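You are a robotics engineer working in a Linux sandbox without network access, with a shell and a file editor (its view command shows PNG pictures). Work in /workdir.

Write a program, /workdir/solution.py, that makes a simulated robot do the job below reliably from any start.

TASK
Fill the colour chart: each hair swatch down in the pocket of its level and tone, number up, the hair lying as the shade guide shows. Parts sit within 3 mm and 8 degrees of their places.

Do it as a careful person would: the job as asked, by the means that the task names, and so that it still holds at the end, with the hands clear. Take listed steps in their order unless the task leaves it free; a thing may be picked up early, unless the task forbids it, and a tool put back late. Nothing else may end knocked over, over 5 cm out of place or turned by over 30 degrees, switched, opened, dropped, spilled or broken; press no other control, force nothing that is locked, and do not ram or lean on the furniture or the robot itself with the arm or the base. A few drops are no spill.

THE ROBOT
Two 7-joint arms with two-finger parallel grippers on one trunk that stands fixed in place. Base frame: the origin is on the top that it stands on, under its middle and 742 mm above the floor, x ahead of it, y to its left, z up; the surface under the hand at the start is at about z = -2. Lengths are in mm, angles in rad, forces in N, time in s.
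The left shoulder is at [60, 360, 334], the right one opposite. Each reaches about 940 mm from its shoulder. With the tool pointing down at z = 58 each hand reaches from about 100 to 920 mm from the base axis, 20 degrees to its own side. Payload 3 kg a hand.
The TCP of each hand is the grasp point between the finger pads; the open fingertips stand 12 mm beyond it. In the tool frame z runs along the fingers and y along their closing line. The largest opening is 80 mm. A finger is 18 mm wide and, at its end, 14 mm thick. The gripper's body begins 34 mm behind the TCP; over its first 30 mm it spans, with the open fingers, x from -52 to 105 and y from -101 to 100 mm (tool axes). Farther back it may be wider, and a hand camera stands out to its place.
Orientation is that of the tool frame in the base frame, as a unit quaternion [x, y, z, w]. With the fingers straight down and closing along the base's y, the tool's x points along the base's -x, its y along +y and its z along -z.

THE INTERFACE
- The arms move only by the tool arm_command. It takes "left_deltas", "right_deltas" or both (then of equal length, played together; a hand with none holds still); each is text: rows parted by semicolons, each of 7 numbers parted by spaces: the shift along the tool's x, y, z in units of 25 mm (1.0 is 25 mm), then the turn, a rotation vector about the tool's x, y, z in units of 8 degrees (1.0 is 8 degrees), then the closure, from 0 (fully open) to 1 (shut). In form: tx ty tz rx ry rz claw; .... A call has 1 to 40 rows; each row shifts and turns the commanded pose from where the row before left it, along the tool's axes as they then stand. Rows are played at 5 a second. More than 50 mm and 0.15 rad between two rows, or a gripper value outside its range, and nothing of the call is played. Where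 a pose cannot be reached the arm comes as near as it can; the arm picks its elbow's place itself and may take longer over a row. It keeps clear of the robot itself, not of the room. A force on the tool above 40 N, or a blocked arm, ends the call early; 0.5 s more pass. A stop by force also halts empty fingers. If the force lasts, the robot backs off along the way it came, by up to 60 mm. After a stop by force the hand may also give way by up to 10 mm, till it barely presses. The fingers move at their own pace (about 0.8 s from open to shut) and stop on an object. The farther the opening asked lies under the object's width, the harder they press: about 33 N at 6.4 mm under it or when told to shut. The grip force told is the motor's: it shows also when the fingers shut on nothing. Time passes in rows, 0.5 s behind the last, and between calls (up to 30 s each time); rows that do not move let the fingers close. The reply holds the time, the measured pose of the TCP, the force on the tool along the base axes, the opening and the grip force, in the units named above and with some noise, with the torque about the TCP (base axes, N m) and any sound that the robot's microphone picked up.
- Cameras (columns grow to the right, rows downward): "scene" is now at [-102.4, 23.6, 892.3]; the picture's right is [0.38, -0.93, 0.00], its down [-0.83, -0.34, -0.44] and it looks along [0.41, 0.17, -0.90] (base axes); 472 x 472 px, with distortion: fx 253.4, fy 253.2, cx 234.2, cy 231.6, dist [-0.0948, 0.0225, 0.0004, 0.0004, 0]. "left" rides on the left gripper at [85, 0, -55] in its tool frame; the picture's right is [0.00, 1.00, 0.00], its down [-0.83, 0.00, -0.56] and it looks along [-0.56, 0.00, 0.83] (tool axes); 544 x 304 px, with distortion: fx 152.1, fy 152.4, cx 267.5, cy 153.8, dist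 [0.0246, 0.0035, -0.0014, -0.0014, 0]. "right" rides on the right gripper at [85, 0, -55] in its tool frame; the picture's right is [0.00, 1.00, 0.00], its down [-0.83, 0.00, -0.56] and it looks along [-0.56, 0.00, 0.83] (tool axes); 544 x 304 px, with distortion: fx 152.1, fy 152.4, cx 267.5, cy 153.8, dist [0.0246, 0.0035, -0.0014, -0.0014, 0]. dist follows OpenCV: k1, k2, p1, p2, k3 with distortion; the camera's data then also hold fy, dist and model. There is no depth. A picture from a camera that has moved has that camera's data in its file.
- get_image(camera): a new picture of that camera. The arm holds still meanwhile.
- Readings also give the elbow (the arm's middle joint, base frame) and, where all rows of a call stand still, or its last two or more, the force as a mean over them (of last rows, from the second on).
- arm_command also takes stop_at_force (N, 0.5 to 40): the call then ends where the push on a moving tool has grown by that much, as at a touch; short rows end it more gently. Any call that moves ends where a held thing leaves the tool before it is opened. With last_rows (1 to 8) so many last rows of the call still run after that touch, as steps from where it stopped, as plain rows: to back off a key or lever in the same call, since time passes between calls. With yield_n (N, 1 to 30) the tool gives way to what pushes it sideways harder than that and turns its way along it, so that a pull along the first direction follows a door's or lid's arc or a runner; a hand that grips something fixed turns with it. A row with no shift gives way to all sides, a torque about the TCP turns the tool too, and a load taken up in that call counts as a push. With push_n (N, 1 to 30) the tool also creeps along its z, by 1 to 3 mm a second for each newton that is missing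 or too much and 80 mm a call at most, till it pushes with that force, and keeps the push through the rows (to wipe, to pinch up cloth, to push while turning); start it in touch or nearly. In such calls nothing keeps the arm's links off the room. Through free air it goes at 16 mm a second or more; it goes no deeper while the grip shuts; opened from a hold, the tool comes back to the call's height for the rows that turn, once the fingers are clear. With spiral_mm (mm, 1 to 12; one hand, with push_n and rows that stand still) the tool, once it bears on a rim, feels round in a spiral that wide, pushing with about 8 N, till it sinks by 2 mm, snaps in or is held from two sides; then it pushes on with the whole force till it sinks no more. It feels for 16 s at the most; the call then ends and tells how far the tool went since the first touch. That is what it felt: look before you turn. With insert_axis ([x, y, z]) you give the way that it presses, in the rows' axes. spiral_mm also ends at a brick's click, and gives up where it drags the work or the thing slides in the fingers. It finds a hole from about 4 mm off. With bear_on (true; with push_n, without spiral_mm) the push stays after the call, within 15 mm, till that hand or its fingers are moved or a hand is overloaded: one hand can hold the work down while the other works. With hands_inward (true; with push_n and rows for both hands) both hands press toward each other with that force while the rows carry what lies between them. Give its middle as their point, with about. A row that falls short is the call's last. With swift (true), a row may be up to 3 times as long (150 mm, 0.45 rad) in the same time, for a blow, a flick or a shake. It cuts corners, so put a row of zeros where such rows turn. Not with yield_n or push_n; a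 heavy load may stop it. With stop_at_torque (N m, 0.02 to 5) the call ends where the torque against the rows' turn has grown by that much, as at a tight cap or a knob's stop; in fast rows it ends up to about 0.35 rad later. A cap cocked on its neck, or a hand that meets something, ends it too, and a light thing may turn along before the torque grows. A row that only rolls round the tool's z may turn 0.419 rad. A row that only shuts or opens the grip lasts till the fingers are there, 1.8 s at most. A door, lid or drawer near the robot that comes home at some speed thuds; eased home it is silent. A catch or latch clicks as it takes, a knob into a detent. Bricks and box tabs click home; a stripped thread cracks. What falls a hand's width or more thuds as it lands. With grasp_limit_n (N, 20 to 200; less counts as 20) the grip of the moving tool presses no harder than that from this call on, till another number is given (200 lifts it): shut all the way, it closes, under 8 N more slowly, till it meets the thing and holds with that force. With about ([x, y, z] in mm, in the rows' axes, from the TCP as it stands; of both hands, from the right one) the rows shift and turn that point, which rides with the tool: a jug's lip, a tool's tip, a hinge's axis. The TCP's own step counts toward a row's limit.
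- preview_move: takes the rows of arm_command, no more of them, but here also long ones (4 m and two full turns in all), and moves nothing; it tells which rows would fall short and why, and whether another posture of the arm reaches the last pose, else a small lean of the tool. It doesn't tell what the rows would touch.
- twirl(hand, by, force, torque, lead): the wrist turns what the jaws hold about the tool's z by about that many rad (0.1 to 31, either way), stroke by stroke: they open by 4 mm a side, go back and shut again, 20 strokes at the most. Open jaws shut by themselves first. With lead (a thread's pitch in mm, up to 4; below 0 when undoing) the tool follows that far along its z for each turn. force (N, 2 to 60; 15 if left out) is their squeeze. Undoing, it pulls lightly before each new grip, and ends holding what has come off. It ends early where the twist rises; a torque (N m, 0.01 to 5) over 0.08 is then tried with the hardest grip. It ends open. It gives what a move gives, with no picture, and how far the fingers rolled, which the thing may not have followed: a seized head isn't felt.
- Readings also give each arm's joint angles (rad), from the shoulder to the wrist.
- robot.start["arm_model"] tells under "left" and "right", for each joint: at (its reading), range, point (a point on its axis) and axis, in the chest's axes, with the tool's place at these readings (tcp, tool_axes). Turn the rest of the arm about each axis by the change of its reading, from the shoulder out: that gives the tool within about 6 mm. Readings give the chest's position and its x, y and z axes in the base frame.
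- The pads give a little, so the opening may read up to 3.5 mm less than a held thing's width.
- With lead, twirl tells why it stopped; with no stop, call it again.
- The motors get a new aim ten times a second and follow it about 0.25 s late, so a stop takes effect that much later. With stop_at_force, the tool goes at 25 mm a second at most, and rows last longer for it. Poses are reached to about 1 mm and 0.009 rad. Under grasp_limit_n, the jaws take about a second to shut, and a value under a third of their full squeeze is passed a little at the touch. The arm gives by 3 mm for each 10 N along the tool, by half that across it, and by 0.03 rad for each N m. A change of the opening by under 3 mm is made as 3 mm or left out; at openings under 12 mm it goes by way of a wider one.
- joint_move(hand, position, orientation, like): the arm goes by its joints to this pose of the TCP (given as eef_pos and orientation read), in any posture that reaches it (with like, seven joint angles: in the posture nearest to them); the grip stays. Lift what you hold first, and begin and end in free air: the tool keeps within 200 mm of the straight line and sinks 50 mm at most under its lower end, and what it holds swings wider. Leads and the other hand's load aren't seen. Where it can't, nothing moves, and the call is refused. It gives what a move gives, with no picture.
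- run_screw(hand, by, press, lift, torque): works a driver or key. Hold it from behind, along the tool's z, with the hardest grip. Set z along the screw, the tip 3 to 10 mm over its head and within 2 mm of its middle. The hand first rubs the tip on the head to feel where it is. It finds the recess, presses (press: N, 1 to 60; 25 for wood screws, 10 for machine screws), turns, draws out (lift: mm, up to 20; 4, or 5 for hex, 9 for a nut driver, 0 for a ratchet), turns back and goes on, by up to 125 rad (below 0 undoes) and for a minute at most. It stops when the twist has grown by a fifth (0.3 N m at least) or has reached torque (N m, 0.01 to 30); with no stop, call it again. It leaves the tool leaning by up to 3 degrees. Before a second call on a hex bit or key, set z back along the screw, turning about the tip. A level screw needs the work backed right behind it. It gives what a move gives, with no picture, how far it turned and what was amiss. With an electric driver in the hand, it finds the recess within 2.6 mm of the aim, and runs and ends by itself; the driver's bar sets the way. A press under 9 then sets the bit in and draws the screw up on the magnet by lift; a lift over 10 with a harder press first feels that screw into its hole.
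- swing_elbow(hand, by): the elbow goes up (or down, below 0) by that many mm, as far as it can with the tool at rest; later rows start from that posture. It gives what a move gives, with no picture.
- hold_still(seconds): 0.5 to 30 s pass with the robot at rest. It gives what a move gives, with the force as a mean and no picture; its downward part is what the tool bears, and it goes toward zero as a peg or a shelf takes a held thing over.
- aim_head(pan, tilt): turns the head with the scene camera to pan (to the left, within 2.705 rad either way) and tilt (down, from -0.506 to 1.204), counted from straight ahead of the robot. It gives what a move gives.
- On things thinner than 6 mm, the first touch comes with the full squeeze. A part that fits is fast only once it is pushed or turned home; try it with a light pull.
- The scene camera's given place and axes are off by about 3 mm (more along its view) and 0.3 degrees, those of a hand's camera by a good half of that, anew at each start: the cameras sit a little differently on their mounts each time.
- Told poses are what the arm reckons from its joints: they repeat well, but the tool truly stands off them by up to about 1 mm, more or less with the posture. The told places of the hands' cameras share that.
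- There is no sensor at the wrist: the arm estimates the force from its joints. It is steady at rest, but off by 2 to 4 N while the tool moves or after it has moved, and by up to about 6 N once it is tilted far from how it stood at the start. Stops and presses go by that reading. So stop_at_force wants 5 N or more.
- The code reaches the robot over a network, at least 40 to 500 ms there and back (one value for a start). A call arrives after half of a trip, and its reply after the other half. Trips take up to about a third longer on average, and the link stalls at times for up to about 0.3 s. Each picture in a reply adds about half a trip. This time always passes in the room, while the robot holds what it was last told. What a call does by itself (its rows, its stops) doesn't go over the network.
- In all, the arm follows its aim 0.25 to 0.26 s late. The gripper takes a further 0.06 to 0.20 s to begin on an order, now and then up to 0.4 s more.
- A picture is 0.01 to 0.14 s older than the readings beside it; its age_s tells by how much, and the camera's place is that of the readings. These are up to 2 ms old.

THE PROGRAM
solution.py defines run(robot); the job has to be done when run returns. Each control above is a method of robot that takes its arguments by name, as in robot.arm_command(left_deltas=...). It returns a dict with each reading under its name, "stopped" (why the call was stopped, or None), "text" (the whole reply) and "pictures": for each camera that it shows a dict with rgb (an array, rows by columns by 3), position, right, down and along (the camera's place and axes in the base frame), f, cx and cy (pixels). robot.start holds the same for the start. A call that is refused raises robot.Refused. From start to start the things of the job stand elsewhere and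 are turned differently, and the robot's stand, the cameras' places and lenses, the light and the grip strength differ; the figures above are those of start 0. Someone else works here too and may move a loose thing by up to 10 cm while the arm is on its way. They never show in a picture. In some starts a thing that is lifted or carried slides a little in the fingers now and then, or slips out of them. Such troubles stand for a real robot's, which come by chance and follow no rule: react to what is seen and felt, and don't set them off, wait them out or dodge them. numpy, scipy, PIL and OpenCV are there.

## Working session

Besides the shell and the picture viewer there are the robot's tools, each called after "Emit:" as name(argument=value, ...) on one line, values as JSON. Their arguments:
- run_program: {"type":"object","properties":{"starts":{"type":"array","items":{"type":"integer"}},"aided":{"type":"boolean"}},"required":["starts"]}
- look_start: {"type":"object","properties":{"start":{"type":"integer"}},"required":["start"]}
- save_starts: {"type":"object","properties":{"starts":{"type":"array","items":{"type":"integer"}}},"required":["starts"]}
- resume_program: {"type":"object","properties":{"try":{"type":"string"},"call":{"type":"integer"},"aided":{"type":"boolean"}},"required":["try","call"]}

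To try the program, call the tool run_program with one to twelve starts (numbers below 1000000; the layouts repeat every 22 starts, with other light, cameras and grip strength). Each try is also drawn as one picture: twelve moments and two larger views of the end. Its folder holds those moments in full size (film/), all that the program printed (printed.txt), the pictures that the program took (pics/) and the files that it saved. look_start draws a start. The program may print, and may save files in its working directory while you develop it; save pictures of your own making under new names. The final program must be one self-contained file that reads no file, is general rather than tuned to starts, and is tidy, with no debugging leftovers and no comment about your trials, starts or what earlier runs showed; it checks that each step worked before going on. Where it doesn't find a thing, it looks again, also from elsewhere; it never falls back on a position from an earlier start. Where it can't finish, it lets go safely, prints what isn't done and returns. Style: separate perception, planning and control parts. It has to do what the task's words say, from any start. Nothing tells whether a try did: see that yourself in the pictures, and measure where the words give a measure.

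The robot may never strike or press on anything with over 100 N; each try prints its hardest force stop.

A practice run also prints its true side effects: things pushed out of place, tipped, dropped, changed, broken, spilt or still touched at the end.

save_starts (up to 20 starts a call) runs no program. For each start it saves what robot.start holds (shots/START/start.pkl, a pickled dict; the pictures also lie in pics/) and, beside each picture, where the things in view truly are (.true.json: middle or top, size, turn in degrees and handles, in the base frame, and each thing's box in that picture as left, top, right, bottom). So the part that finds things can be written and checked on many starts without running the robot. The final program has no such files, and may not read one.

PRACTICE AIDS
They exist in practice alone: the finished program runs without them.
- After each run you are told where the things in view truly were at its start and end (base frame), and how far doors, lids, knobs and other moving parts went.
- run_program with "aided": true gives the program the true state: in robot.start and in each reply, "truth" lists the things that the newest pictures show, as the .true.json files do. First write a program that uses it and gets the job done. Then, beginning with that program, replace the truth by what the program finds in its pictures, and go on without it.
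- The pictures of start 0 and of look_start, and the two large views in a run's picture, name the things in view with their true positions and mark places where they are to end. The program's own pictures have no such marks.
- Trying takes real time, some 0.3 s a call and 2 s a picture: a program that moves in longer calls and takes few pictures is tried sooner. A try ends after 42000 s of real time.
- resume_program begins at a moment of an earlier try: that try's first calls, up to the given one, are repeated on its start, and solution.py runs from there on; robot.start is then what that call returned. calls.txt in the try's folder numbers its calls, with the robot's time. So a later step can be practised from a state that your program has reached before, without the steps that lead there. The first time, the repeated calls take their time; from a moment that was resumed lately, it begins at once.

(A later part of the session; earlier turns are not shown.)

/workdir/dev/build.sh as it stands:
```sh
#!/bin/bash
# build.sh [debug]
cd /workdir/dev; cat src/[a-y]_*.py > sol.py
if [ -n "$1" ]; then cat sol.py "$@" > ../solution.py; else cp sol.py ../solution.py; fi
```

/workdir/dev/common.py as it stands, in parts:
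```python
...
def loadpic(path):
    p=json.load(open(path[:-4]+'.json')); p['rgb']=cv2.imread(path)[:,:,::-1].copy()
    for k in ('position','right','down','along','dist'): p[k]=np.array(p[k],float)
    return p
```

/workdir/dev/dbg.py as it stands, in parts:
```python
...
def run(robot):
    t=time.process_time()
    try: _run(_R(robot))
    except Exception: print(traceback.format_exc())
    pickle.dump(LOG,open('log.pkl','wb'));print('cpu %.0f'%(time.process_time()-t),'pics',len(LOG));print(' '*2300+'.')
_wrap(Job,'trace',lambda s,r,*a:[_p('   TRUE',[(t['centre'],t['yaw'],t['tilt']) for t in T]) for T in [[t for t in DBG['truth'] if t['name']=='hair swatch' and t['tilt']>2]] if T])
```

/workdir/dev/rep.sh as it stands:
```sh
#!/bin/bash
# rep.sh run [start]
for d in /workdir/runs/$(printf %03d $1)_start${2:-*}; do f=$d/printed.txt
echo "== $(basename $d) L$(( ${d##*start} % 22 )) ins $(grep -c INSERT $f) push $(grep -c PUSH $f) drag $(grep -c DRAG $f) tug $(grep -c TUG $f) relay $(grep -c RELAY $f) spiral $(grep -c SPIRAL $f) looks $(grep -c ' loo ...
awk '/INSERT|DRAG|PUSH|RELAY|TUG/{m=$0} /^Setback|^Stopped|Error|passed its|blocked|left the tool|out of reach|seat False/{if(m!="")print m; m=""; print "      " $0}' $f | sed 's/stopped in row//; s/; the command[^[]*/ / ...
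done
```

Emit:
run_program(starts=[2200,2201,2202,2203,2204,2205,2206,2207,2208,2209,2210,2211])

```text
start 2200: the program ran to its end; ended at 884 s after 510 calls; force stops 1, the hardest at 40 N; side effects: none; picture: runs/025_start2200/film.png
truly, at the start (base frame, mm): hair swatch middle [267.0, -138.0, 6.0], turned 44.0 degrees; hair swatch middle [124.0, -99.0, 6.0], turned 20.0 degrees; hair swatch middle [272.0, 408.0, 6.0], turned 174.0 degrees; hair swatch middle [93.0, -4.0, 6.0], turned 123.0 degrees; hair swatch middle [387.0, 387.0, 6.0], turned -3.0 degrees; hair swatch middle [194.0, -82.0, 6.0], turned 23.0 degrees; hair swatch middle [39.0, 228.0, 6.0], turned -127.0 degrees; hair swatch middle [485.0, 420.0, 6.0], turned -104.0 degrees; hair swatch middle [556.0, 247.0, 6.0], turned 142.0 degrees; hair swatch middle [458.0, 334.0, 6.0], turned 101.0 degrees; hair swatch middle [252.0, -45.0, 6.0], turned -148.0 degrees; hair swatch middle [629.0, 447.0, 6.0], turned -116.0 degrees; hair swatch middle [128.0, 118.0, 6.0], turned -27.0 degrees; hair swatch middle [395.0, 577.0, 6.0], turned 150.0 degrees; hair swatch middle [184.0, 31.0, 6.0], turned -117.0 degrees; hair swatch middle [697.0, 195.0, 6.0], turned 155.0 degrees
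truly, at the end (base frame, mm): hair swatch middle [470.0, 114.0, 16.0], turned -134.0 degrees; hair swatch middle [438.0, 80.0, 16.0], turned -134.0 degrees; hair swatch middle [406.0, 48.0, 16.0], turned -134.0 degrees; hair swatch middle [373.0, 14.0, 16.0], turned -134.0 degrees; hair swatch middle [420.0, 162.0, 16.0], turned -134.0 degrees; hair swatch middle [388.0, 129.0, 16.0], turned -134.0 degrees; hair swatch middle [356.0, 95.0, 16.0], turned -134.0 degrees; hair swatch middle [324.0, 62.0, 16.0], turned -134.0 degrees; hair swatch middle [370.0, 210.0, 16.0], turned -134.0 degrees; hair swatch middle [338.0, 177.0, 16.0], turned -134.0 degrees; hair swatch middle [307.0, 144.0, 16.0], turned -134.0 degrees; hair swatch middle [274.0, 110.0, 16.0], turned -134.0 degrees; hair swatch middle [321.0, 258.0, 16.0], turned -134.0 degrees; hair swatch middle [288.0, 224.0, 16.0], turned -134.0 degrees; hair swatch middle [256.0, 191.0, 16.0], turned -134.0 degrees; hair swatch middle [225.0, 159.0, 16.0], turned -134.0 degrees
Setback: there is no clear way.
All swatches are in their pockets.

start 2201: the program ran to its end; ended at 916 s after 497 calls; force stops 0; side effects: none; picture: runs/025_start2201/film.png
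truly, at the start (base frame, mm): hair swatch middle [82.0, -199.0, 0.0], turned -20.0 degrees; hair swatch middle [476.0, -341.0, 0.0], turned 159.0 degrees; hair swatch middle [677.0, 290.0, 0.0], turned 103.0 degrees; hair swatch middle [346.0, -383.0, 0.0], turned -50.0 degrees; hair swatch middle [215.0, 444.0, 0.0], turned 177.0 degrees; hair swatch middle [574.0, -262.0, 0.0], turned 153.0 degrees; hair swatch middle [264.0, -221.0, 0.0], turned 68.0 degrees; hair swatch middle [563.0, 202.0, 0.0], turned 169.0 degrees; hair swatch middle [406.0, 462.0, 0.0], turned 84.0 degrees; hair swatch middle [464.0, 368.0, 0.0], turned -119.0 degrees; hair swatch middle [359.0, -170.0, 0.0], turned -102.0 degrees; hair swatch middle [142.0, 231.0, 0.0], turned -147.0 degrees; hair swatch middle [486.0, -203.0, 0.0], turned 162.0 degrees; hair swatch middle [487.0, 271.0, 0.0], turned 106.0 degrees; hair swatch middle [203.0, -126.0, 0.0], turned -32.0 degrees; hair swatch middle [395.0, 249.0, 0.0], turned 110.0 degrees
truly, at the end (base frame, mm): hair swatch middle [503.0, 77.0, 10.0], turned -100.0 degrees; hair swatch middle [493.0, 31.0, 10.0], turned -101.0 degrees; hair swatch middle [485.0, -13.0, 10.0], turned -101.0 degrees; hair swatch middle [478.0, -59.0, 10.0], turned -101.0 degrees; hair swatch middle [434.0, 90.0, 10.0], turned -100.0 degrees; hair swatch middle [427.0, 44.0, 10.0], turned -100.0 degrees; hair swatch middle [417.0, -1.0, 10.0], turned -101.0 degrees; hair swatch middle [410.0, -46.0, 10.0], turned -100.0 degrees; hair swatch middle [366.0, 101.0, 10.0], turned -100.0 degrees; hair swatch middle [358.0, 56.0, 10.0], turned -99.0 degrees; hair swatch middle [349.0, 11.0, 10.0], turned -100.0 degrees; hair swatch middle [341.0, -33.0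, 10.0], turned -100.0 degrees; hair swatch middle [299.0, 114.0, 10.0], turned -100.0 degrees; hair swatch middle [290.0, 69.0, 10.0], turned -100.0 degrees; hair swatch middle [282.0, 23.0, 10.0], turned -100.0 degrees; hair swatch middle [273.0, -22.0, 10.0], turned -100.0 degrees
Setback: the arm was stopped on its way.
Setback: the arm was stopped on its way.
All swatches are in their pockets.

start 2202: the program ran to its end; ended at 861 s after 466 calls; force stops 1, the hardest at 40 N; side effects: none; picture: runs/025_start2202/film.png
truly, at the start (base frame, mm): hair swatch middle [295.0, -269.0, 5.0], turned 77.0 degrees; hair swatch middle [112.0, -211.0, 5.0], turned -12.0 degrees; hair swatch middle [356.0, 333.0, 5.0], turned 78.0 degrees; hair swatch middle [430.0, -184.0, 5.0], turned -148.0 degrees; hair swatch middle [517.0, 187.0, 5.0], turned -98.0 degrees; hair swatch middle [171.0, -126.0, 5.0], turned -59.0 degrees; hair swatch middle [508.0, -171.0, 5.0], turned 114.0 degrees; hair swatch middle [218.0, 177.0, 5.0], turned -32.0 degrees; hair swatch middle [588.0, 199.0, 5.0], turned -171.0 degrees; hair swatch middle [366.0, 224.0, 5.0], turned -31.0 degrees; hair swatch middle [507.0, -280.0, 5.0], turned 145.0 degrees; hair swatch middle [503.0, 410.0, 5.0], turned -178.0 degrees; hair swatch middle [341.0, -204.0, 5.0], turned 106.0 degrees; hair swatch middle [521.0, 335.0, 5.0], turned 66.0 degrees; hair swatch middle [385.0, -355.0, 5.0], turned 138.0 degrees; hair swatch middle [346.0, 420.0, 5.0], turned 83.0 degrees
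truly, at the end (base frame, mm): hair swatch middle [506.0, 53.0, 15.0], turned -100.0 degrees; hair swatch middle [498.0, 8.0, 15.0], turned -100.0 degrees; hair swatch middle [489.0, -37.0, 15.0], turned -100.0 degrees; hair swatch middle [482.0, -82.0, 15.0], turned -100.0 degrees; hair swatch middle [438.0, 65.0, 15.0], turned -100.0 degrees; hair swatch middle [429.0, 20.0, 15.0], turned -100.0 degrees; hair swatch middle [422.0, -26.0, 15.0], turned -100.0 degrees; hair swatch middle [414.0, -70.0, 15.0], turned -100.0 degrees; hair swatch middle [370.0, 77.0, 15.0], turned -100.0 degrees; hair swatch middle [362.0, 32.0, 15.0], turned -100.0 degrees; hair swatch middle [354.0, -14.0, 15.0], turned -100.0 degrees; hair swatch middle [347.0, -58.0, 15.0], turned -100.0 degrees; hair swatch middle [301.0, 89.0, 15.0], turned -100.0 degrees; hair swatch middle [294.0, 44.0, 15.0], turned -100.0 degrees; hair swatch middle [286.0, -2.0, 15.0], turned -100.0 degrees; hair swatch middle [278.0, -47.0, 15.0], turned -100.0 degrees
Setback: swatch 6.1 isn't as it was thought to be.
All swatches are in their pockets.

start 2203: the program ran to its end; ended at 779 s after 424 calls; force stops 0; side effects: none; picture: runs/025_start2203/film.png
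truly, at the start (base frame, mm): hair swatch middle [249.0, -299.0, 2.0], turned -73.0 degrees; hair swatch middle [519.0, -182.0, 2.0], turned 148.0 degrees; hair swatch middle [294.0, 261.0, 2.0], turned -15.0 degrees; hair swatch middle [405.0, -241.0, 2.0], turned -160.0 degrees; hair swatch middle [164.0, 143.0, 2.0], turned -10.0 degrees; hair swatch middle [415.0, -377.0, 2.0], turned 8.0 degrees; hair swatch middle [412.0, 222.0, 2.0], turned 109.0 degrees; hair swatch middle [235.0, 166.0, 2.0], turned 177.0 degrees; hair swatch middle [386.0, 337.0, 2.0], turned -112.0 degrees; hair swatch middle [491.0, -298.0, 2.0], turned -70.0 degrees; hair swatch middle [116.0, 224.0, 2.0], turned -172.0 degrees; hair swatch middle [310.0, -229.0, 2.0], turned 26.0 degrees; hair swatch middle [484.0, 256.0, 2.0], turned 108.0 degrees; hair swatch middle [328.0, -423.0, 2.0], turned -29.0 degrees; hair swatch middle [258.0, 373.0, 2.0], turned -23.0 degrees; shade guide middle [670.0, 15.0, 126.0], turned -84.0 degrees
truly, at the end (base frame, mm): hair swatch middle [456.0, 46.0, 12.0], turned -83.0 degrees; hair swatch middle [462.0, 1.0, 12.0], turned -83.0 degrees; hair swatch middle [467.0, -45.0, 12.0], turned -83.0 degrees; hair swatch middle [473.0, -91.0, 12.0], turned -84.0 degrees; hair swatch middle [387.0, 37.0, 12.0], turned -83.0 degrees; hair swatch middle [393.0, -8.0, 12.0], turned -83.0 degrees; hair swatch middle [398.0, -53.0, 12.0], turned -83.0 degrees; hair swatch middle [404.0, -99.0, 12.0], turned -84.0 degrees; hair swatch middle [319.0, 29.0, 12.0], turned -84.0 degrees; hair swatch middle [325.0, -16.0, 12.0], turned -83.0 degrees; hair swatch middle [330.0, -62.0, 12.0], turned -83.0 degrees; hair swatch middle [335.0, -108.0, 12.0],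 turned -83.0 degrees; hair swatch middle [250.0, 21.0, 12.0], turned -84.0 degrees; hair swatch middle [255.0, -24.0, 12.0], turned -83.0 degrees; hair swatch middle [261.0, -70.0, 12.0], turned -84.0 degrees; hair swatch middle [266.0, -116.0, 12.0], turned -83.0 degrees
Setback: swatch 6.3 isn't where it was thought to be.
All swatches are in their pockets.

start 2204: the program ran to its end; ended at 854 s after 501 calls; force stops 0; side effects: none; picture: runs/025_start2204/film.png
truly, at the start (base frame, mm): hair swatch middle [519.0, -273.0, -1.0], turned 116.0 degrees; hair swatch middle [444.0, -196.0, -1.0], turned -47.0 degrees; hair swatch middle [401.0, 339.0, -1.0], turned 28.0 degrees; hair swatch middle [339.0, -255.0, -1.0], turned -1.0 degrees; hair swatch middle [439.0, 241.0, -1.0], turned 58.0 degrees; hair swatch middle [415.0, -291.0, -1.0], turned 32.0 degrees; hair swatch middle [145.0, -14.0, -1.0], turned 63.0 degrees; hair swatch middle [169.0, 113.0, -1.0], turned 19.0 degrees; hair swatch middle [260.0, 292.0, -1.0], turned -52.0 degrees; hair swatch middle [552.0, 148.0, -1.0], turned 84.0 degrees; hair swatch middle [151.0, -93.0, -1.0], turned -55.0 degrees; hair swatch middle [524.0, 234.0, -1.0], turned -66.0 degrees; hair swatch middle [235.0, -221.0, -1.0], turned 145.0 degrees; hair swatch middle [254.0, 168.0, -1.0], turned -128.0 degrees; hair swatch middle [297.0, -416.0, -1.0], turned -166.0 degrees; hair swatch middle [588.0, 299.0, -1.0], turned 72.0 degrees
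truly, at the end (base frame, mm): hair swatch middle [483.0, 42.0, 9.0], turned -92.0 degrees; hair swatch middle [481.0, -4.0, 9.0], turned -91.0 degrees; hair swatch middle [481.0, -50.0, 9.0], turned -92.0 degrees; hair swatch middle [479.0, -96.0, 9.0], turned -91.0 degrees; hair swatch middle [414.0, 44.0, 9.0], turned -92.0 degrees; hair swatch middle [413.0, -2.0, 9.0], turned -92.0 degrees; hair swatch middle [411.0, -48.0, 9.0], turned -92.0 degrees; hair swatch middle [410.0, -95.0, 9.0], turned -91.0 degrees; hair swatch middle [345.0, 46.0, 9.0], turned -91.0 degrees; hair swatch middle [343.0, 0.0, 9.0], turned -92.0 degrees; hair swatch middle [342.0, -46.0, 9.0], turned -91.0 degrees; hair swatch middle [341.0, -92.0, 9.0], turned -92.0 degrees; hair swatch middle [275.0, 47.0, 9.0], turned -92.0 degrees; hair swatch middle [274.0, 2.0, 9.0], turned -91.0 degrees; hair swatch middle [273.0, -45.0, 9.0], turned -92.0 degrees; hair swatch middle [272.0, -91.0, 9.0], turned -91.0 degrees
Setback: the fingers met something at swatch 6.4.
Setback: the fingers met something at swatch 6.6.
Setback: the fingers met something at swatch 6.4.
Setback: the fingers met something at swatch 6.6.
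Setback: the fingers met something at swatch 6.4.
Setback: the fingers met something at swatch 6.6.
Setback: the fingers met something at swatch 6.4.
Setback: the fingers met something at swatch 6.4.
Setback: the fingers met something at swatch 6.6.
Setback: the fingers met something at swatch 6.4.
All swatches are in their pockets.

start 2205: the program ran to its end; ended at 803 s after 466 calls; force stops 0; side effects: none; picture: runs/025_start2205/film.png
truly, at the start (base frame, mm): hair swatch middle [316.0, -262.0, 1.0], turned 48.0 degrees; hair swatch middle [166.0, -193.0, 1.0], turned -89.0 degrees; hair swatch middle [577.0, 292.0, 1.0], turned -164.0 degrees; hair swatch middle [510.0, -148.0, 1.0], turned 179.0 degrees; hair swatch middle [370.0, 248.0, 1.0], turned 13.0 degrees; hair swatch middle [423.0, -218.0, 1.0], turned 159.0 degrees; hair swatch middle [486.0, -237.0, 1.0], turned -144.0 degrees; hair swatch middle [447.0, 260.0, 1.0], turned 163.0 degrees; hair swatch middle [439.0, 387.0, 1.0], turned -25.0 degrees; hair swatch middle [274.0, 291.0, 1.0], turned 67.0 degrees; hair swatch middle [294.0, -159.0, 1.0], turned 83.0 degrees; hair swatch middle [306.0, 429.0, 1.0], turned 172.0 degrees; hair swatch middle [407.0, -324.0, 1.0], turned -171.0 degrees; hair swatch middle [531.0, 206.0, 1.0], turned -161.0 degrees; hair swatch middle [231.0, -272.0, 1.0], turned -158.0 degrees; hair swatch middle [214.0, 206.0, 1.0], turned -42.0 degrees
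truly, at the end (base frame, mm): hair swatch middle [492.0, 61.0, 11.0], turned -95.0 degrees; hair swatch middle [488.0, 16.0, 11.0], turned -95.0 degrees; hair swatch middle [484.0, -30.0, 11.0], turned -95.0 degrees; hair swatch middle [481.0, -76.0, 11.0], turned -95.0 degrees; hair swatch middle [422.0, 67.0, 11.0], turned -95.0 degrees; hair swatch middle [419.0, 20.0, 11.0], turned -95.0 degrees; hair swatch middle [415.0, -25.0, 11.0], turned -94.0 degrees; hair swatch middle [412.0, -71.0, 11.0], turned -94.0 degrees; hair swatch middle [354.0, 72.0, 11.0], turned -95.0 degrees; hair swatch middle [351.0, 26.0, 11.0], turned -94.0 degrees; hair swatch middle [346.0, -20.0, 11.0], turned -93.0 degrees; hair swatch middle [343.0, -65.0, 11.0], turned -95.0 degrees; hair swatch middle [285.0, 77.0, 11.0], turned -94.0 degrees; hair swatch middle [281.0, 32.0, 11.0], turned -94.0 degrees; hair swatch middle [278.0, -14.0, 11.0], turned -94.0 degrees; hair swatch middle [275.0, -60.0, 11.0], turned -94.0 degrees
All swatches are in their pockets.

start 2206: the program ran to its end; ended at 1063 s after 501 calls; force stops 0; side effects: none; picture: runs/025_start2206/film.png
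truly, at the start (base frame, mm): hair swatch middle [498.0, -284.0, 8.0], turned -120.0 degrees; hair swatch middle [407.0, -300.0, 8.0], turned 176.0 degrees; hair swatch middle [301.0, 141.0, 8.0], turned -119.0 degrees; hair swatch middle [492.0, -514.0, 8.0], turned 102.0 degrees; hair swatch middle [179.0, 266.0, 8.0], turned 134.0 degrees; hair swatch middle [471.0, -375.0, 8.0], turned -63.0 degrees; hair swatch middle [460.0, -436.0, 8.0], turned 126.0 degrees; hair swatch middle [371.0, 325.0, 8.0], turned -27.0 degrees; hair swatch middle [111.0, -26.0, 8.0], turned -166.0 degrees; hair swatch middle [238.0, 107.0, 8.0], turned 28.0 degrees; hair swatch middle [518.0, 33.0, 8.0], turned -152.0 degrees; hair swatch middle [228.0, 201.0, 8.0], turned 176.0 degrees; hair swatch middle [574.0, -244.0, 8.0], turned -179.0 degrees; hair swatch middle [376.0, 166.0, 8.0], turned -148.0 degrees; hair swatch middle [216.0, -329.0, 8.0], turned 65.0 degrees; hair swatch middle [226.0, 347.0, 8.0], turned -153.0 degrees
truly, at the end (base frame, mm): hair swatch middle [466.0, -3.0, 18.0], turned -75.0 degrees; hair swatch middle [478.0, -48.0, 18.0], turned -74.0 degrees; hair swatch middle [488.0, -92.0, 18.0], turned -76.0 degrees; hair swatch middle [501.0, -136.0, 18.0], turned -76.0 degrees; hair swatch middle [399.0, -20.0, 18.0], turned -75.0 degrees; hair swatch middle [411.0, -65.0, 18.0], turned -75.0 degrees; hair swatch middle [423.0, -110.0, 18.0], turned -75.0 degrees; hair swatch middle [434.0, -154.0, 18.0], turned -75.0 degrees; hair swatch middle [332.0, -38.0, 18.0], turned -75.0 degrees; hair swatch middle [344.0, -83.0, 18.0], turned -75.0 degrees; hair swatch middle [356.0, -127.0, 18.0], turned -75.0 degrees; hair swatch middle [367.0, -172.0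, 18.0], turned -75.0 degrees; hair swatch middle [265.0, -55.0, 18.0], turned -76.0 degrees; hair swatch middle [276.0, -99.0, 18.0], turned -76.0 degrees; hair swatch middle [289.0, -145.0, 18.0], turned -76.0 degrees; hair swatch middle [301.0, -189.0, 18.0], turned -75.0 degrees
All swatches are in their pockets.

start 2207: the program ran to its end; ended at 840 s after 456 calls; force stops 0; side effects: none; picture: runs/025_start2207/film.png
truly, at the start (base frame, mm): hair swatch middle [318.0, -65.0, 5.0], turned -84.0 degrees; hair swatch middle [151.0, 167.0, 5.0], turned 170.0 degrees; hair swatch middle [462.0, 350.0, 5.0], turned 57.0 degrees; hair swatch middle [405.0, -64.0, 5.0], turned -93.0 degrees; hair swatch middle [159.0, 237.0, 5.0], turned 68.0 degrees; hair swatch middle [397.0, -193.0, 5.0], turned -2.0 degrees; hair swatch middle [148.0, -210.0, 5.0], turned -137.0 degrees; hair swatch middle [274.0, 517.0, 5.0], turned 34.0 degrees; hair swatch middle [403.0, 567.0, 5.0], turned 106.0 degrees; hair swatch middle [391.0, 495.0, 5.0], turned -92.0 degrees; hair swatch middle [504.0, -82.0, 5.0], turned 170.0 degrees; hair swatch middle [563.0, 294.0, 5.0], turned 133.0 degrees; hair swatch middle [487.0, -163.0, 5.0], turned -121.0 degrees; hair swatch middle [510.0, 494.0, 5.0], turned -144.0 degrees; hair swatch middle [58.0, 74.0, 5.0], turned -76.0 degrees; hair swatch middle [257.0, 344.0, 5.0], turned 135.0 degrees
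truly, at the end (base frame, mm): hair swatch middle [507.0, 158.0, 15.0], turned -98.0 degrees; hair swatch middle [500.0, 113.0, 15.0], turned -99.0 degrees; hair swatch middle [493.0, 67.0, 15.0], turned -99.0 degrees; hair swatch middle [486.0, 21.0, 15.0], turned -99.0 degrees; hair swatch middle [439.0, 168.0, 15.0], turned -98.0 degrees; hair swatch middle [432.0, 123.0, 15.0], turned -98.0 degrees; hair swatch middle [424.0, 78.0, 15.0], turned -98.0 degrees; hair swatch middle [419.0, 32.0, 15.0], turned -98.0 degrees; hair swatch middle [370.0, 179.0, 15.0], turned -99.0 degrees; hair swatch middle [364.0, 133.0, 15.0], turned -98.0 degrees; hair swatch middle [357.0, 87.0, 15.0], turned -98.0 degrees; hair swatch middle [350.0, 42.0, 15.0], turned -99.0 degrees; hair swatch middle [302.0, 189.0, 15.0], turned -99.0 degrees; hair swatch middle [295.0, 143.0, 15.0], turned -98.0 degrees; hair swatch middle [288.0, 98.0, 15.0], turned -98.0 degrees; hair swatch middle [281.0, 52.0, 15.0], turned -99.0 degrees
All swatches are in their pockets.

start 2208: the program ran to its end; ended at 696 s after 454 calls; force stops 0; side effects: none; picture: runs/025_start2208/film.png
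truly, at the start (base frame, mm): hair swatch middle [524.0, -328.0, 5.0], turned -23.0 degrees; hair swatch middle [236.0, -209.0, 5.0], turned -107.0 degrees; hair swatch middle [271.0, 295.0, 5.0], turned -167.0 degrees; hair swatch middle [536.0, -121.0, 5.0], turned -3.0 degrees; hair swatch middle [463.0, 373.0, 5.0], turned 135.0 degrees; hair swatch middle [482.0, -205.0, 5.0], turned -50.0 degrees; hair swatch middle [341.0, -235.0, 5.0], turned -154.0 degrees; hair swatch middle [85.0, 187.0, 5.0], turned -42.0 degrees; hair swatch middle [405.0, 262.0, 5.0], turned -1.0 degrees; hair swatch middle [187.0, 184.0, 5.0], turned 120.0 degrees; hair swatch middle [342.0, -422.0, 5.0], turned 148.0 degrees; hair swatch middle [118.0, 26.0, 5.0], turned -30.0 degrees; hair swatch middle [400.0, -291.0, 5.0], turned -12.0 degrees; hair swatch middle [489.0, 183.0, 5.0], turned 40.0 degrees; hair swatch middle [156.0, -203.0, 5.0], turned -155.0 degrees; hair swatch middle [329.0, 164.0, 5.0], turned 18.0 degrees
truly, at the end (base frame, mm): hair swatch middle [469.0, 28.0, 15.0], turned -91.0 degrees; hair swatch middle [469.0, -18.0, 15.0], turned -91.0 degrees; hair swatch middle [468.0, -65.0, 15.0], turned -91.0 degrees; hair swatch middle [467.0, -110.0, 15.0], turned -92.0 degrees; hair swatch middle [400.0, 28.0, 15.0], turned -91.0 degrees; hair swatch middle [400.0, -17.0, 15.0], turned -91.0 degrees; hair swatch middle [399.0, -63.0, 15.0], turned -91.0 degrees; hair swatch middle [398.0, -108.0, 15.0], turned -92.0 degrees; hair swatch middle [331.0, 30.0, 15.0], turned -91.0 degrees; hair swatch middle [331.0, -16.0, 15.0], turned -91.0 degrees; hair swatch middle [330.0, -62.0, 15.0], turned -91.0 degrees; hair swatch middle [329.0, -107.0, 15.0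], turned -91.0 degrees; hair swatch middle [262.0, 31.0, 15.0], turned -91.0 degrees; hair swatch middle [261.0, -14.0, 15.0], turned -92.0 degrees; hair swatch middle [261.0, -61.0, 15.0], turned -91.0 degrees; hair swatch middle [260.0, -106.0, 15.0], turned -91.0 degrees
Setback: swatch 10.6 isn't where it was thought to be.
All swatches are in their pockets.

start 2209: the program ran to its end; ended at 726 s after 426 calls; force stops 0; side effects: none; picture: runs/025_start2209/film.png
truly, at the start (base frame, mm): hair swatch middle [468.0, -237.0, 3.0], turned 141.0 degrees; hair swatch middle [320.0, -448.0, 3.0], turned -96.0 degrees; hair swatch middle [522.0, -126.0, 3.0], turned -8.0 degrees; hair swatch middle [234.0, -273.0, 3.0], turned -12.0 degrees; hair swatch middle [311.0, 134.0, 3.0], turned 136.0 degrees; hair swatch middle [106.0, -135.0, 3.0], turned -7.0 degrees; hair swatch middle [415.0, -374.0, 3.0], turned -35.0 degrees; hair swatch middle [498.0, 237.0, 3.0], turned -85.0 degrees; hair swatch middle [430.0, 291.0, 3.0], turned 108.0 degrees; hair swatch middle [500.0, 159.0, 3.0], turned 167.0 degrees; hair swatch middle [162.0, -261.0, 3.0], turned 126.0 degrees; hair swatch middle [247.0, 289.0, 3.0], turned 172.0 degrees; hair swatch middle [317.0, -329.0, 3.0], turned -5.0 degrees; hair swatch middle [329.0, 214.0, 3.0], turned -128.0 degrees; hair swatch middle [342.0, -254.0, 3.0], turned 20.0 degrees; hair swatch middle [134.0, 160.0, 3.0], turned 173.0 degrees
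truly, at the end (base frame, mm): hair swatch middle [459.0, -14.0, 13.0], turned -91.0 degrees; hair swatch middle [458.0, -60.0, 13.0], turned -91.0 degrees; hair swatch middle [457.0, -106.0, 13.0], turned -91.0 degrees; hair swatch middle [457.0, -152.0, 13.0], turned -91.0 degrees; hair swatch middle [390.0, -12.0, 13.0], turned -91.0 degrees; hair swatch middle [389.0, -58.0, 13.0], turned -91.0 degrees; hair swatch middle [389.0, -105.0, 13.0], turned -91.0 degrees; hair swatch middle [388.0, -151.0, 13.0], turned -91.0 degrees; hair swatch middle [321.0, -11.0, 13.0], turned -91.0 degrees; hair swatch middle [320.0, -58.0, 13.0], turned -90.0 degrees; hair swatch middle [320.0, -104.0, 13.0], turned -90.0 degrees; hair swatch middle [318.0, -150.0, 13.0], turned -91.0 degrees; hair swatch middle [252.0, -11.0, 13.0], turned -91.0 degrees; hair swatch middle [251.0, -57.0, 13.0], turned -91.0 degrees; hair swatch middle [250.0, -103.0, 13.0], turned -90.0 degrees; hair swatch middle [250.0, -148.0, 13.0], turned -90.0 degrees
Setback: there is no clear way.
All swatches are in their pockets.

start 2210: the program ran to its end; ended at 697 s after 461 calls; force stops 1, the hardest at 40 N; side effects: none; picture: runs/025_start2210/film.png
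truly, at the start (base frame, mm): hair swatch middle [510.0, -102.0, 2.0], turned -9.0 degrees; hair swatch middle [430.0, -321.0, 2.0], turned 130.0 degrees; hair swatch middle [359.0, 236.0, 2.0], turned -46.0 degrees; hair swatch middle [395.0, -401.0, 2.0], turned 94.0 degrees; hair swatch middle [453.0, 280.0, 2.0], turned -1.0 degrees; hair swatch middle [219.0, -267.0, 2.0], turned 158.0 degrees; hair swatch middle [477.0, -183.0, 2.0], turned 72.0 degrees; hair swatch middle [355.0, 306.0, 2.0], turned 110.0 degrees; hair swatch middle [516.0, 172.0, 2.0], turned -90.0 degrees; hair swatch middle [141.0, -2.0, 2.0], turned 15.0 degrees; hair swatch middle [349.0, -187.0, 2.0], turned -30.0 degrees; hair swatch middle [60.0, 153.0, 2.0], turned -81.0 degrees; hair swatch middle [329.0, -318.0, 2.0], turned -48.0 degrees; hair swatch middle [397.0, 378.0, 2.0], turned -93.0 degrees; hair swatch middle [265.0, -173.0, 2.0], turned 135.0 degrees; hair swatch middle [283.0, 351.0, 2.0], turned 139.0 degrees
truly, at the end (base frame, mm): hair swatch middle [462.0, 53.0, 12.0], turned -95.0 degrees; hair swatch middle [459.0, 7.0, 12.0], turned -95.0 degrees; hair swatch middle [454.0, -38.0, 12.0], turned -96.0 degrees; hair swatch middle [450.0, -84.0, 12.0], turned -95.0 degrees; hair swatch middle [394.0, 59.0, 12.0], turned -96.0 degrees; hair swatch middle [389.0, 14.0, 12.0], turned -95.0 degrees; hair swatch middle [386.0, -32.0, 12.0], turned -96.0 degrees; hair swatch middle [381.0, -78.0, 12.0], turned -95.0 degrees; hair swatch middle [326.0, 65.0, 12.0], turned -95.0 degrees; hair swatch middle [321.0, 19.0, 12.0], turned -94.0 degrees; hair swatch middle [317.0, -26.0, 12.0], turned -95.0 degrees; hair swatch middle [313.0, -71.0, 12.0], turned -95.0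 degrees; hair swatch middle [256.0, 73.0, 12.0], turned -96.0 degrees; hair swatch middle [252.0, 26.0, 12.0], turned -96.0 degrees; hair swatch middle [248.0, -20.0, 12.0], turned -96.0 degrees; hair swatch middle [243.0, -66.0, 12.0], turned -95.0 degrees
Setback: the arm was stopped on its way.
Setback: the arm was stopped on its way.
Setback: swatch 6.3 didn't go into its pocket.
Setback: there is no clear way.
All swatches are in their pockets.

start 2211: the program ran to its end; ended at 822 s after 482 calls; force stops 1, the hardest at 40 N; side effects: none; picture: runs/025_start2211/film.png
truly, at the start (base frame, mm): hair swatch middle [308.0, -287.0, 4.0], turned 91.0 degrees; hair swatch middle [371.0, -430.0, 4.0], turned -38.0 degrees; hair swatch middle [315.0, 124.0, 4.0], turned -55.0 degrees; hair swatch middle [367.0, -345.0, 4.0], turned -18.0 degrees; hair swatch middle [160.0, 210.0, 4.0], turned 113.0 degrees; hair swatch middle [449.0, -330.0, 4.0], turned -30.0 degrees; hair swatch middle [211.0, -265.0, 4.0], turned 9.0 degrees; hair swatch middle [433.0, 108.0, 4.0], turned 48.0 degrees; hair swatch middle [519.0, 123.0, 4.0], turned -35.0 degrees; hair swatch middle [132.0, 106.0, 4.0], turned 8.0 degrees; hair swatch middle [79.0, -108.0, 4.0], turned 131.0 degrees; hair swatch middle [368.0, 224.0, 4.0], turned -164.0 degrees; hair swatch middle [201.0, -183.0, 4.0], turned 21.0 degrees; hair swatch middle [562.0, 202.0, 4.0], turned 99.0 degrees; hair swatch middle [476.0, 213.0, 4.0], turned 165.0 degrees; shade guide middle [611.0, -84.0, 127.0], turned -106.0 degrees
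truly, at the end (base frame, mm): hair swatch middle [439.0, -29.0, 14.0], turned -105.0 degrees; hair swatch middle [427.0, -74.0, 14.0], turned -104.0 degrees; hair swatch middle [415.0, -118.0, 14.0], turned -104.0 degrees; hair swatch middle [404.0, -162.0, 14.0], turned -105.0 degrees; hair swatch middle [372.0, -12.0, 14.0], turned -104.0 degrees; hair swatch middle [361.0, -56.0, 14.0], turned -105.0 degrees; hair swatch middle [348.0, -101.0, 14.0], turned -105.0 degrees; hair swatch middle [337.0, -145.0, 14.0], turned -104.0 degrees; hair swatch middle [305.0, 5.0, 14.0], turned -104.0 degrees; hair swatch middle [294.0, -40.0, 14.0], turned -104.0 degrees; hair swatch middle [282.0, -84.0, 14.0], turned -105.0 degrees; hair swatch middle [270.0, -128.0, 14.0], turned -105.0 degrees; hair swatch middle [239.0, 24.0, 14.0], turned -105.0 degrees; hair swatch middle [227.0, -21.0, 14.0], turned -105.0 degrees; hair swatch middle [215.0, -65.0, 14.0], turned -107.0 degrees; hair swatch middle [204.0, -111.0, 14.0], turned -105.0 degrees
All swatches are in their pockets.
```

```bash
cd /workdir/runs; head -c 600 025_start2204/calls.txt; echo; wc 025_start2204/calls.txt; sed -n '300,312p' 025_start2204/calls.txt | cut -c1-220; ls 025_start2204/pics | tail -3
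```

```text
1 1.0 s preview_move
2 3.6 s arm_command
3 4.7 s joint_move
4 4.8 s preview_move
5 6.7 s arm_command
6 6.9 s get_image
7 7.4 s preview_move
8 11.2 s arm_command
9 11.3 s get_image
10 14.4 s get_image
11 14.9 s preview_move
12 18.6 s arm_command
13 18.8 s preview_move
14 23.3 s arm_command
15 23.4 s get_image
16 26.9 s preview_move
17 31.2 s arm_command
18 31.4 s get_image
19 31.6 s get_image
20 31.9 s get_image
21 32.4 s preview_move
22 35.9 s arm_command
23 36.0 s get_image
24 38.4 s preview_move
25 39.7 s arm_command
26 39.9 s get_image
27 41.7 s preview_move
28 43.3 s arm_command
29 43.5 s 
  501  2004 11700 025_start2204/calls.txt
300 491.8 s arm_command
301 492.9 s arm_command
302 494.4 s arm_command
303 494.8 s preview_move
304 497.1 s arm_command
305 497.2 s get_image
306 499.7 s arm_command
307 500.6 s arm_command
308 501.4 s arm_command
309 502.3 s arm_command
310 504.3 s arm_command
311 511.2 s arm_command
312 512.3 s arm_command
546_left.png
549_left.json
549_left.png
```

```bash
cd /workdir/dev; sed -i "s/print(' '\*2300+'.')/print('\\\\n'*2300+'.')/" dbg.py; grep -n "2300" dbg.py | cut -c1-200; sed -i "s/print('\\\\n'\*2300+'.')/print(' '*2300+'.')/" dbg.py; ./build.sh dbg.py
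```

```text
62:    pickle.dump(LOG,open('log.pkl','wb'));print('cpu %.0f'%(time.process_time()-t),'pics',len(LOG));print('\n'*2300+'.')
```

Emit:
run_program(starts=[2204,2210,2202], aided=true)

```text
start 2204: the program ran to its end; ended at 693 s after 408 calls; force stops 0; side effects: none; picture: runs/026_start2204/film.png
truly, at the start (base frame, mm): hair swatch middle [519.0, -273.0, -1.0], turned 116.0 degrees; hair swatch middle [444.0, -196.0, -1.0], turned -47.0 degrees; hair swatch middle [401.0, 339.0, -1.0], turned 28.0 degrees; hair swatch middle [339.0, -255.0, -1.0], turned -1.0 degrees; hair swatch middle [439.0, 241.0, -1.0], turned 58.0 degrees; hair swatch middle [415.0, -291.0, -1.0], turned 32.0 degrees; hair swatch middle [145.0, -14.0, -1.0], turned 63.0 degrees; hair swatch middle [169.0, 113.0, -1.0], turned 19.0 degrees; hair swatch middle [260.0, 292.0, -1.0], turned -52.0 degrees; hair swatch middle [552.0, 148.0, -1.0], turned 84.0 degrees; hair swatch middle [151.0, -93.0, -1.0], turned -55.0 degrees; hair swatch middle [524.0, 234.0, -1.0], turned -66.0 degrees; hair swatch middle [235.0, -221.0, -1.0], turned 145.0 degrees; hair swatch middle [254.0, 168.0, -1.0], turned -128.0 degrees; hair swatch middle [297.0, -416.0, -1.0], turned -166.0 degrees; hair swatch middle [588.0, 299.0, -1.0], turned 72.0 degrees
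truly, at the end (base frame, mm): hair swatch middle [483.0, 43.0, 9.0], turned -92.0 degrees; hair swatch middle [481.0, -3.0, 9.0], turned -92.0 degrees; hair swatch middle [480.0, -50.0, 9.0], turned -92.0 degrees; hair swatch middle [479.0, -96.0, 9.0], turned -91.0 degrees; hair swatch middle [413.0, 44.0, 9.0], turned -92.0 degrees; hair swatch middle [412.0, -2.0, 9.0], turned -92.0 degrees; hair swatch middle [411.0, -48.0, 9.0], turned -91.0 degrees; hair swatch middle [410.0, -94.0, 9.0], turned -92.0 degrees; hair swatch middle [344.0, 46.0, 9.0], turned -92.0 degrees; hair swatch middle [343.0, -1.0, 9.0], turned -91.0 degrees; hair swatch middle [342.0, -46.0, 9.0], turned -91.0 degrees; hair swatch middle [341.0, -92.0, 9.0], turned -92.0 degrees; hair swatch middle [275.0, 47.0, 9.0], turned -91.0 degrees; hair swatch middle [274.0, 2.0, 9.0], turned -92.0 degrees; hair swatch middle [274.0, -45.0, 9.0], turned -92.0 degrees; hair swatch middle [272.0, -90.0, 9.0], turned -91.0 degrees
/1.4/2.6) 2.0s
 690.8    posture left [371.2 392.2 492.7] -0.344 -> -0.168 -0.17 
 692.1    posture left [371.2 392.2 492.7] -0.168 -> -0.007 0.0 
All swatches are in their pockets.
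cpu 105 pics 88
                                                                                                                                                                                                                                                                                                                                                                                                                                                                                                                                                                                                                                                                                                                                                                                                                                                                                                                                                                                                                                                                                                                                                                                                                                                                                                                                                                                                                                                                                                                                                                                                                                                                                                                                                                                                                                                                                                                                                                                                                                                                                                                                                                                                                                                                                                                                                                                            .

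start 2210: the program ran to its end; ended at 679 s after 426 calls; force stops 0; side effects: none; picture: runs/026_start2210/film.png
truly, at the start (base frame, mm): hair swatch middle [510.0, -102.0, 2.0], turned -9.0 degrees; hair swatch middle [430.0, -321.0, 2.0], turned 130.0 degrees; hair swatch middle [359.0, 236.0, 2.0], turned -46.0 degrees; hair swatch middle [395.0, -401.0, 2.0], turned 94.0 degrees; hair swatch middle [453.0, 280.0, 2.0], turned -1.0 degrees; hair swatch middle [219.0, -267.0, 2.0], turned 158.0 degrees; hair swatch middle [477.0, -183.0, 2.0], turned 72.0 degrees; hair swatch middle [355.0, 306.0, 2.0], turned 110.0 degrees; hair swatch middle [516.0, 172.0, 2.0], turned -90.0 degrees; hair swatch middle [141.0, -2.0, 2.0], turned 15.0 degrees; hair swatch middle [349.0, -187.0, 2.0], turned -30.0 degrees; hair swatch middle [60.0, 153.0, 2.0], turned -81.0 degrees; hair swatch middle [329.0, -318.0, 2.0], turned -48.0 degrees; hair swatch middle [397.0, 378.0, 2.0], turned -93.0 degrees; hair swatch middle [265.0, -173.0, 2.0], turned 135.0 degrees; hair swatch middle [283.0, 351.0, 2.0], turned 139.0 degrees
truly, at the end (base frame, mm): hair swatch middle [462.0, 53.0, 12.0], turned -95.0 degrees; hair swatch middle [458.0, 7.0, 12.0], turned -95.0 degrees; hair swatch middle [455.0, -39.0, 12.0], turned -96.0 degrees; hair swatch middle [450.0, -84.0, 12.0], turned -95.0 degrees; hair swatch middle [394.0, 59.0, 12.0], turned -96.0 degrees; hair swatch middle [389.0, 14.0, 12.0], turned -95.0 degrees; hair swatch middle [385.0, -32.0, 12.0], turned -95.0 degrees; hair swatch middle [381.0, -78.0, 12.0], turned -95.0 degrees; hair swatch middle [326.0, 66.0, 12.0], turned -96.0 degrees; hair swatch middle [321.0, 20.0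, 12.0], turned -95.0 degrees; hair swatch middle [316.0, -26.0, 12.0], turned -95.0 degrees; hair swatch middle [313.0, -72.0, 12.0], turned -95.0 degrees; hair swatch middle [256.0, 72.0, 12.0], turned -95.0 degrees; hair swatch middle [252.0, 26.0, 12.0], turned -95.0 degrees; hair swatch middle [248.0, -20.0, 12.0], turned -95.0 degrees; hair swatch middle [244.0, -65.0, 12.0], turned -96.0 degrees
 -0.178 -0.18 
 676.2    posture left [364.3 341.8 445.2] -0.178 -> -0.003 -0.0 
 678.5    posture left [368.5 392.3 493.9] -0.086 -> -0.016 -0.0 
All swatches are in their pockets.
cpu 112 pics 88
                                                                                                                                                                                                                                                                                                                                                                                                                                                                                                                                                                                                                                                                                                                                                                                                                                                                                                                                                                                                                                                                                                                                                                                                                                                                                                                                                                                                                                                                                                                                                                                                                                                                                                                                                                                                                                                                    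                                                                                                                                                                                                                                                                                                                                                                                                                                                                                                                        .

start 2202: the program ran to its end; ended at 813 s after 450 calls; force stops 0; side effects: none; picture: runs/026_start2202/film.png
truly, at the start (base frame, mm): hair swatch middle [295.0, -269.0, 5.0], turned 77.0 degrees; hair swatch middle [112.0, -211.0, 5.0], turned -12.0 degrees; hair swatch middle [356.0, 333.0, 5.0], turned 78.0 degrees; hair swatch middle [430.0, -184.0, 5.0], turned -148.0 degrees; hair swatch middle [517.0, 187.0, 5.0], turned -98.0 degrees; hair swatch middle [171.0, -126.0, 5.0], turned -59.0 degrees; hair swatch middle [508.0, -171.0, 5.0], turned 114.0 degrees; hair swatch middle [218.0, 177.0, 5.0], turned -32.0 degrees; hair swatch middle [588.0, 199.0, 5.0], turned -171.0 degrees; hair swatch middle [366.0, 224.0, 5.0], turned -31.0 degrees; hair swatch middle [507.0, -280.0, 5.0], turned 145.0 degrees; hair swatch middle [503.0, 410.0, 5.0], turned -178.0 degrees; hair swatch middle [341.0, -204.0, 5.0], turned 106.0 degrees; hair swatch middle [521.0, 335.0, 5.0], turned 66.0 degrees; hair swatch middle [385.0, -355.0, 5.0], turned 138.0 degrees; hair swatch middle [346.0, 420.0, 5.0], turned 83.0 degrees
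truly, at the end (base frame, mm): hair swatch middle [506.0, 53.0, 15.0], turned -100.0 degrees; hair swatch middle [497.0, 9.0, 15.0], turned -100.0 degrees; hair swatch middle [490.0, -37.0, 15.0], turned -100.0 degrees; hair swatch middle [482.0, -82.0, 15.0], turned -100.0 degrees; hair swatch middle [438.0, 66.0, 15.0], turned -100.0 degrees; hair swatch middle [429.0, 20.0, 15.0], turned -100.0 degrees; hair swatch middle [422.0, -25.0, 15.0], turned -100.0 degrees; hair swatch middle [414.0, -71.0, 15.0], turned -100.0 degrees; hair swatch middle [369.0, 77.0, 15.0], turned -100.0 degrees; hair swatch middle [362.0, 32.0, 15.0], turned -100.0 degrees; hair swatch middle [354.0, -14.0, 15.0], turned -99.0 degrees; hair swatch middle [346.0, -59.0, 15.0], turned -100.0 degrees; hair swatch middle [301.0, 89.0, 15.0], turned -100.0 degrees; hair swatch middle [294.0, 43.0, 15.0], turned -100.0 degrees; hair swatch middle [286.0, -1.0, 15.0], turned -100.0 degrees; hair swatch middle [278.0, -48.0, 15.0], turned -100.0 degrees
-> 0.005 -0.0 
 808.6    posture left [366.3 367.3 467.2] -0.326 -> -0.155 -0.16 
 810.0    posture left [366.3 367.3 467.2] -0.155 -> -0.003 0.0 
All swatches are in their pockets.
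cpu 119 pics 98
                                                                                                                                                                                                                                                                                                                                                                                                                                                                                                                                                                                                                                                                                                                                                                                                                                                                                                                                                                                                                                                                                                                                                                                                                                                                                                                                                                                                                                                                                                                                                                                                                                                                                                                                                                                                                                                                                                                                                                                                                                                                                                                                                                                                                                                                                                                                                                                            .
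```

```bash
cd /workdir/dev; ./rep.sh 26 '*' 6; grep -E 'chart |(INSERT|RELAY) 6.[46]' ../runs/026_start2204/printed.txt | cut -c1-200; cat > tmp1.py <<'EOF'
from common import *
import glob,sys
d='/workdir/runs/'+sys.argv[1]
F=[f for f in sorted(glob.glob(d+'/pics/*.png'),key=lambda f:int(f.split('/')[-1].split('_')[0])) if '/000_' not in f]
C=[l.split() for l in open(d+'/calls.txt')];k=0;seq=''
for i,c in enumerate(C):
    if c[3]=='get_image':
        p=loadpic(F[k]);k+=1
        R=np.column_stack([p['right'],p['down'],p['along']])@np.array([[0,1,0],[-.83,0,-.56],[-.56,0,.83]]);tcp=p['position']-R@(85,0,-55)
        if int(sys.argv[2])<=int(c[0])<=int(sys.argv[3]): print(seq,'|',c[0],F[k-1].split('/')[-1][:-4],tcp.round().astype(int).tolist())
        seq=''
    else: seq+=' %s%.1f'%(c[3][0],float(c[1])-float(C[i-1][1])) if c[3][0]=='a' else ' '+c[3][0]
EOF
python3 tmp1.py 025_start2204 330 440
```

```text
== 026_start2202 L2 ins 17 push 0 drag 0 tug 0 relay 2 spiral 3 looks 21 post 20 prev 0 slid 3 | cpu 119 pics 98 | All swatches are in their pockets.
== 026_start2204 L4 ins 17 push 0 drag 0 tug 0 relay 0 spiral 6 looks 18 post 16 prev 0 slid 2 | cpu 105 pics 88 | All swatches are in their pockets.
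 241.7 #148 INSERT 8.1 right cost 0.5 [391.7 356.8 -10.3] 28.0 h-90 p0 
 255.1 STOP #156 7 (right hand): the held thing left the tool [426.8, 221.6, 50.9] [2.0, 0.9, 0.6] 0.0
 Setback: the arm was stopped on its way.
== 026_start2210 L10 ins 18 push 0 drag 0 tug 0 relay 2 spiral 5 looks 16 post 31 prev 3 slid 2 | cpu 112 pics 88 | All swatches are in their pockets.
 441.4 #278 INSERT 10.6 right cost 2.4 [269.7 336.2 -8.2] 138.6 h-90 p12 
 468.3 STOP #294 37 (right hand): the held thing left the tool [264.2, -69.1, 54.2] [-0.1, 2.9, -0.8] 0.0
 Setback: the arm was stopped on its way.
 479.2 #298 INSERT 10.4 right cost 2.9 [ 80.6 158.9 -9. ] -81.5 h-90 p12 
 Setback: there is no clear way.
  11.4 chart left True [396.8 -25.3  -9.9] -91.6 ('4', '6', '8', '10') ('.1', '.3', '.4', '.6') blur 0.8 mount [ 0.81 -1.9   1.8 ] [-0.25 -0.04 -0.03]
  23.0 chart right True [397.2 -25.3  -9.9] -91.6 ('4', '6', '8', '10') ('.1', '.3', '.4', '.6') blur 0.8 mount [ 0.25 -0.97  2.95] [-0.32 -0.06 -0.04]
 311.0 #196 INSERT 6.4 right cost 0.5 [531.8 150.2  -9.8] 83.6 h90 p0 
 526.0 #315 INSERT 6.6 left cost 1.7 [269.9 155.5  -9.8] -128.2 h-90 p20 
 p a1.0 | 331 375_left [531, 152, 55]
 a4.5 a1.3 p a1.5 | 336 380_left [467, 151, 75]
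 p a2.3 | 339 383_left [271, 156, 53]
 a4.5 a1.4 p a4.5 | 344 389_left [269, 74, 52]
 p a4.0 | 347 392_left [583, 144, 52]
 p a1.1 | 350 395_left [532, 150, 52]
 a4.5 a1.3 p a1.0 | 355 400_left [551, 149, 75]
 p a3.7 j p a7.4 | 361 407_right [467, 155, 53]
 p a1.1 | 364 410_right [532, 149, 54]
 a4.4 a1.2 p a1.3 | 369 415_right [467, 148, 75]
 p a2.8 | 372 418_right [203, 208, 54]
 p a1.3 | 375 421_right [271, 155, 53]
 a4.0 a1.3 p a1.2 | 380 427_right [212, 188, 74]
 p a8.7 | 383 430_right [315, -489, 54]
 p a1.0 | 386 433_right [303, -436, 54]
 a4.1 a1.2 a1.5 p a4.3 | 392 439_right [294, -44, 55]
 a2.8 a0.8 a0.9 a0.9 a1.9 a5.8 a1.1 a1.2 | 401 449_right [293, -46, 57]
 p a3.7 | 404 452_right [582, 144, 53]
 p a1.8 | 407 455_right [532, 150, 52]
 a4.3 a1.3 p a1.2 | 412 460_right [550, 149, 74]
 p a5.3 | 415 463_right [240, 180, 55]
 p a1.1 | 418 467_right [268, 157, 55]
 a4.1 a1.2 a1.5 j j p a2.2 | 426 475_right [295, 0, 55]
 a2.6 a0.8 a0.9 a0.8 a2.4 a1.1 a1.2 | 434 483_right [293, 0, 55]
```

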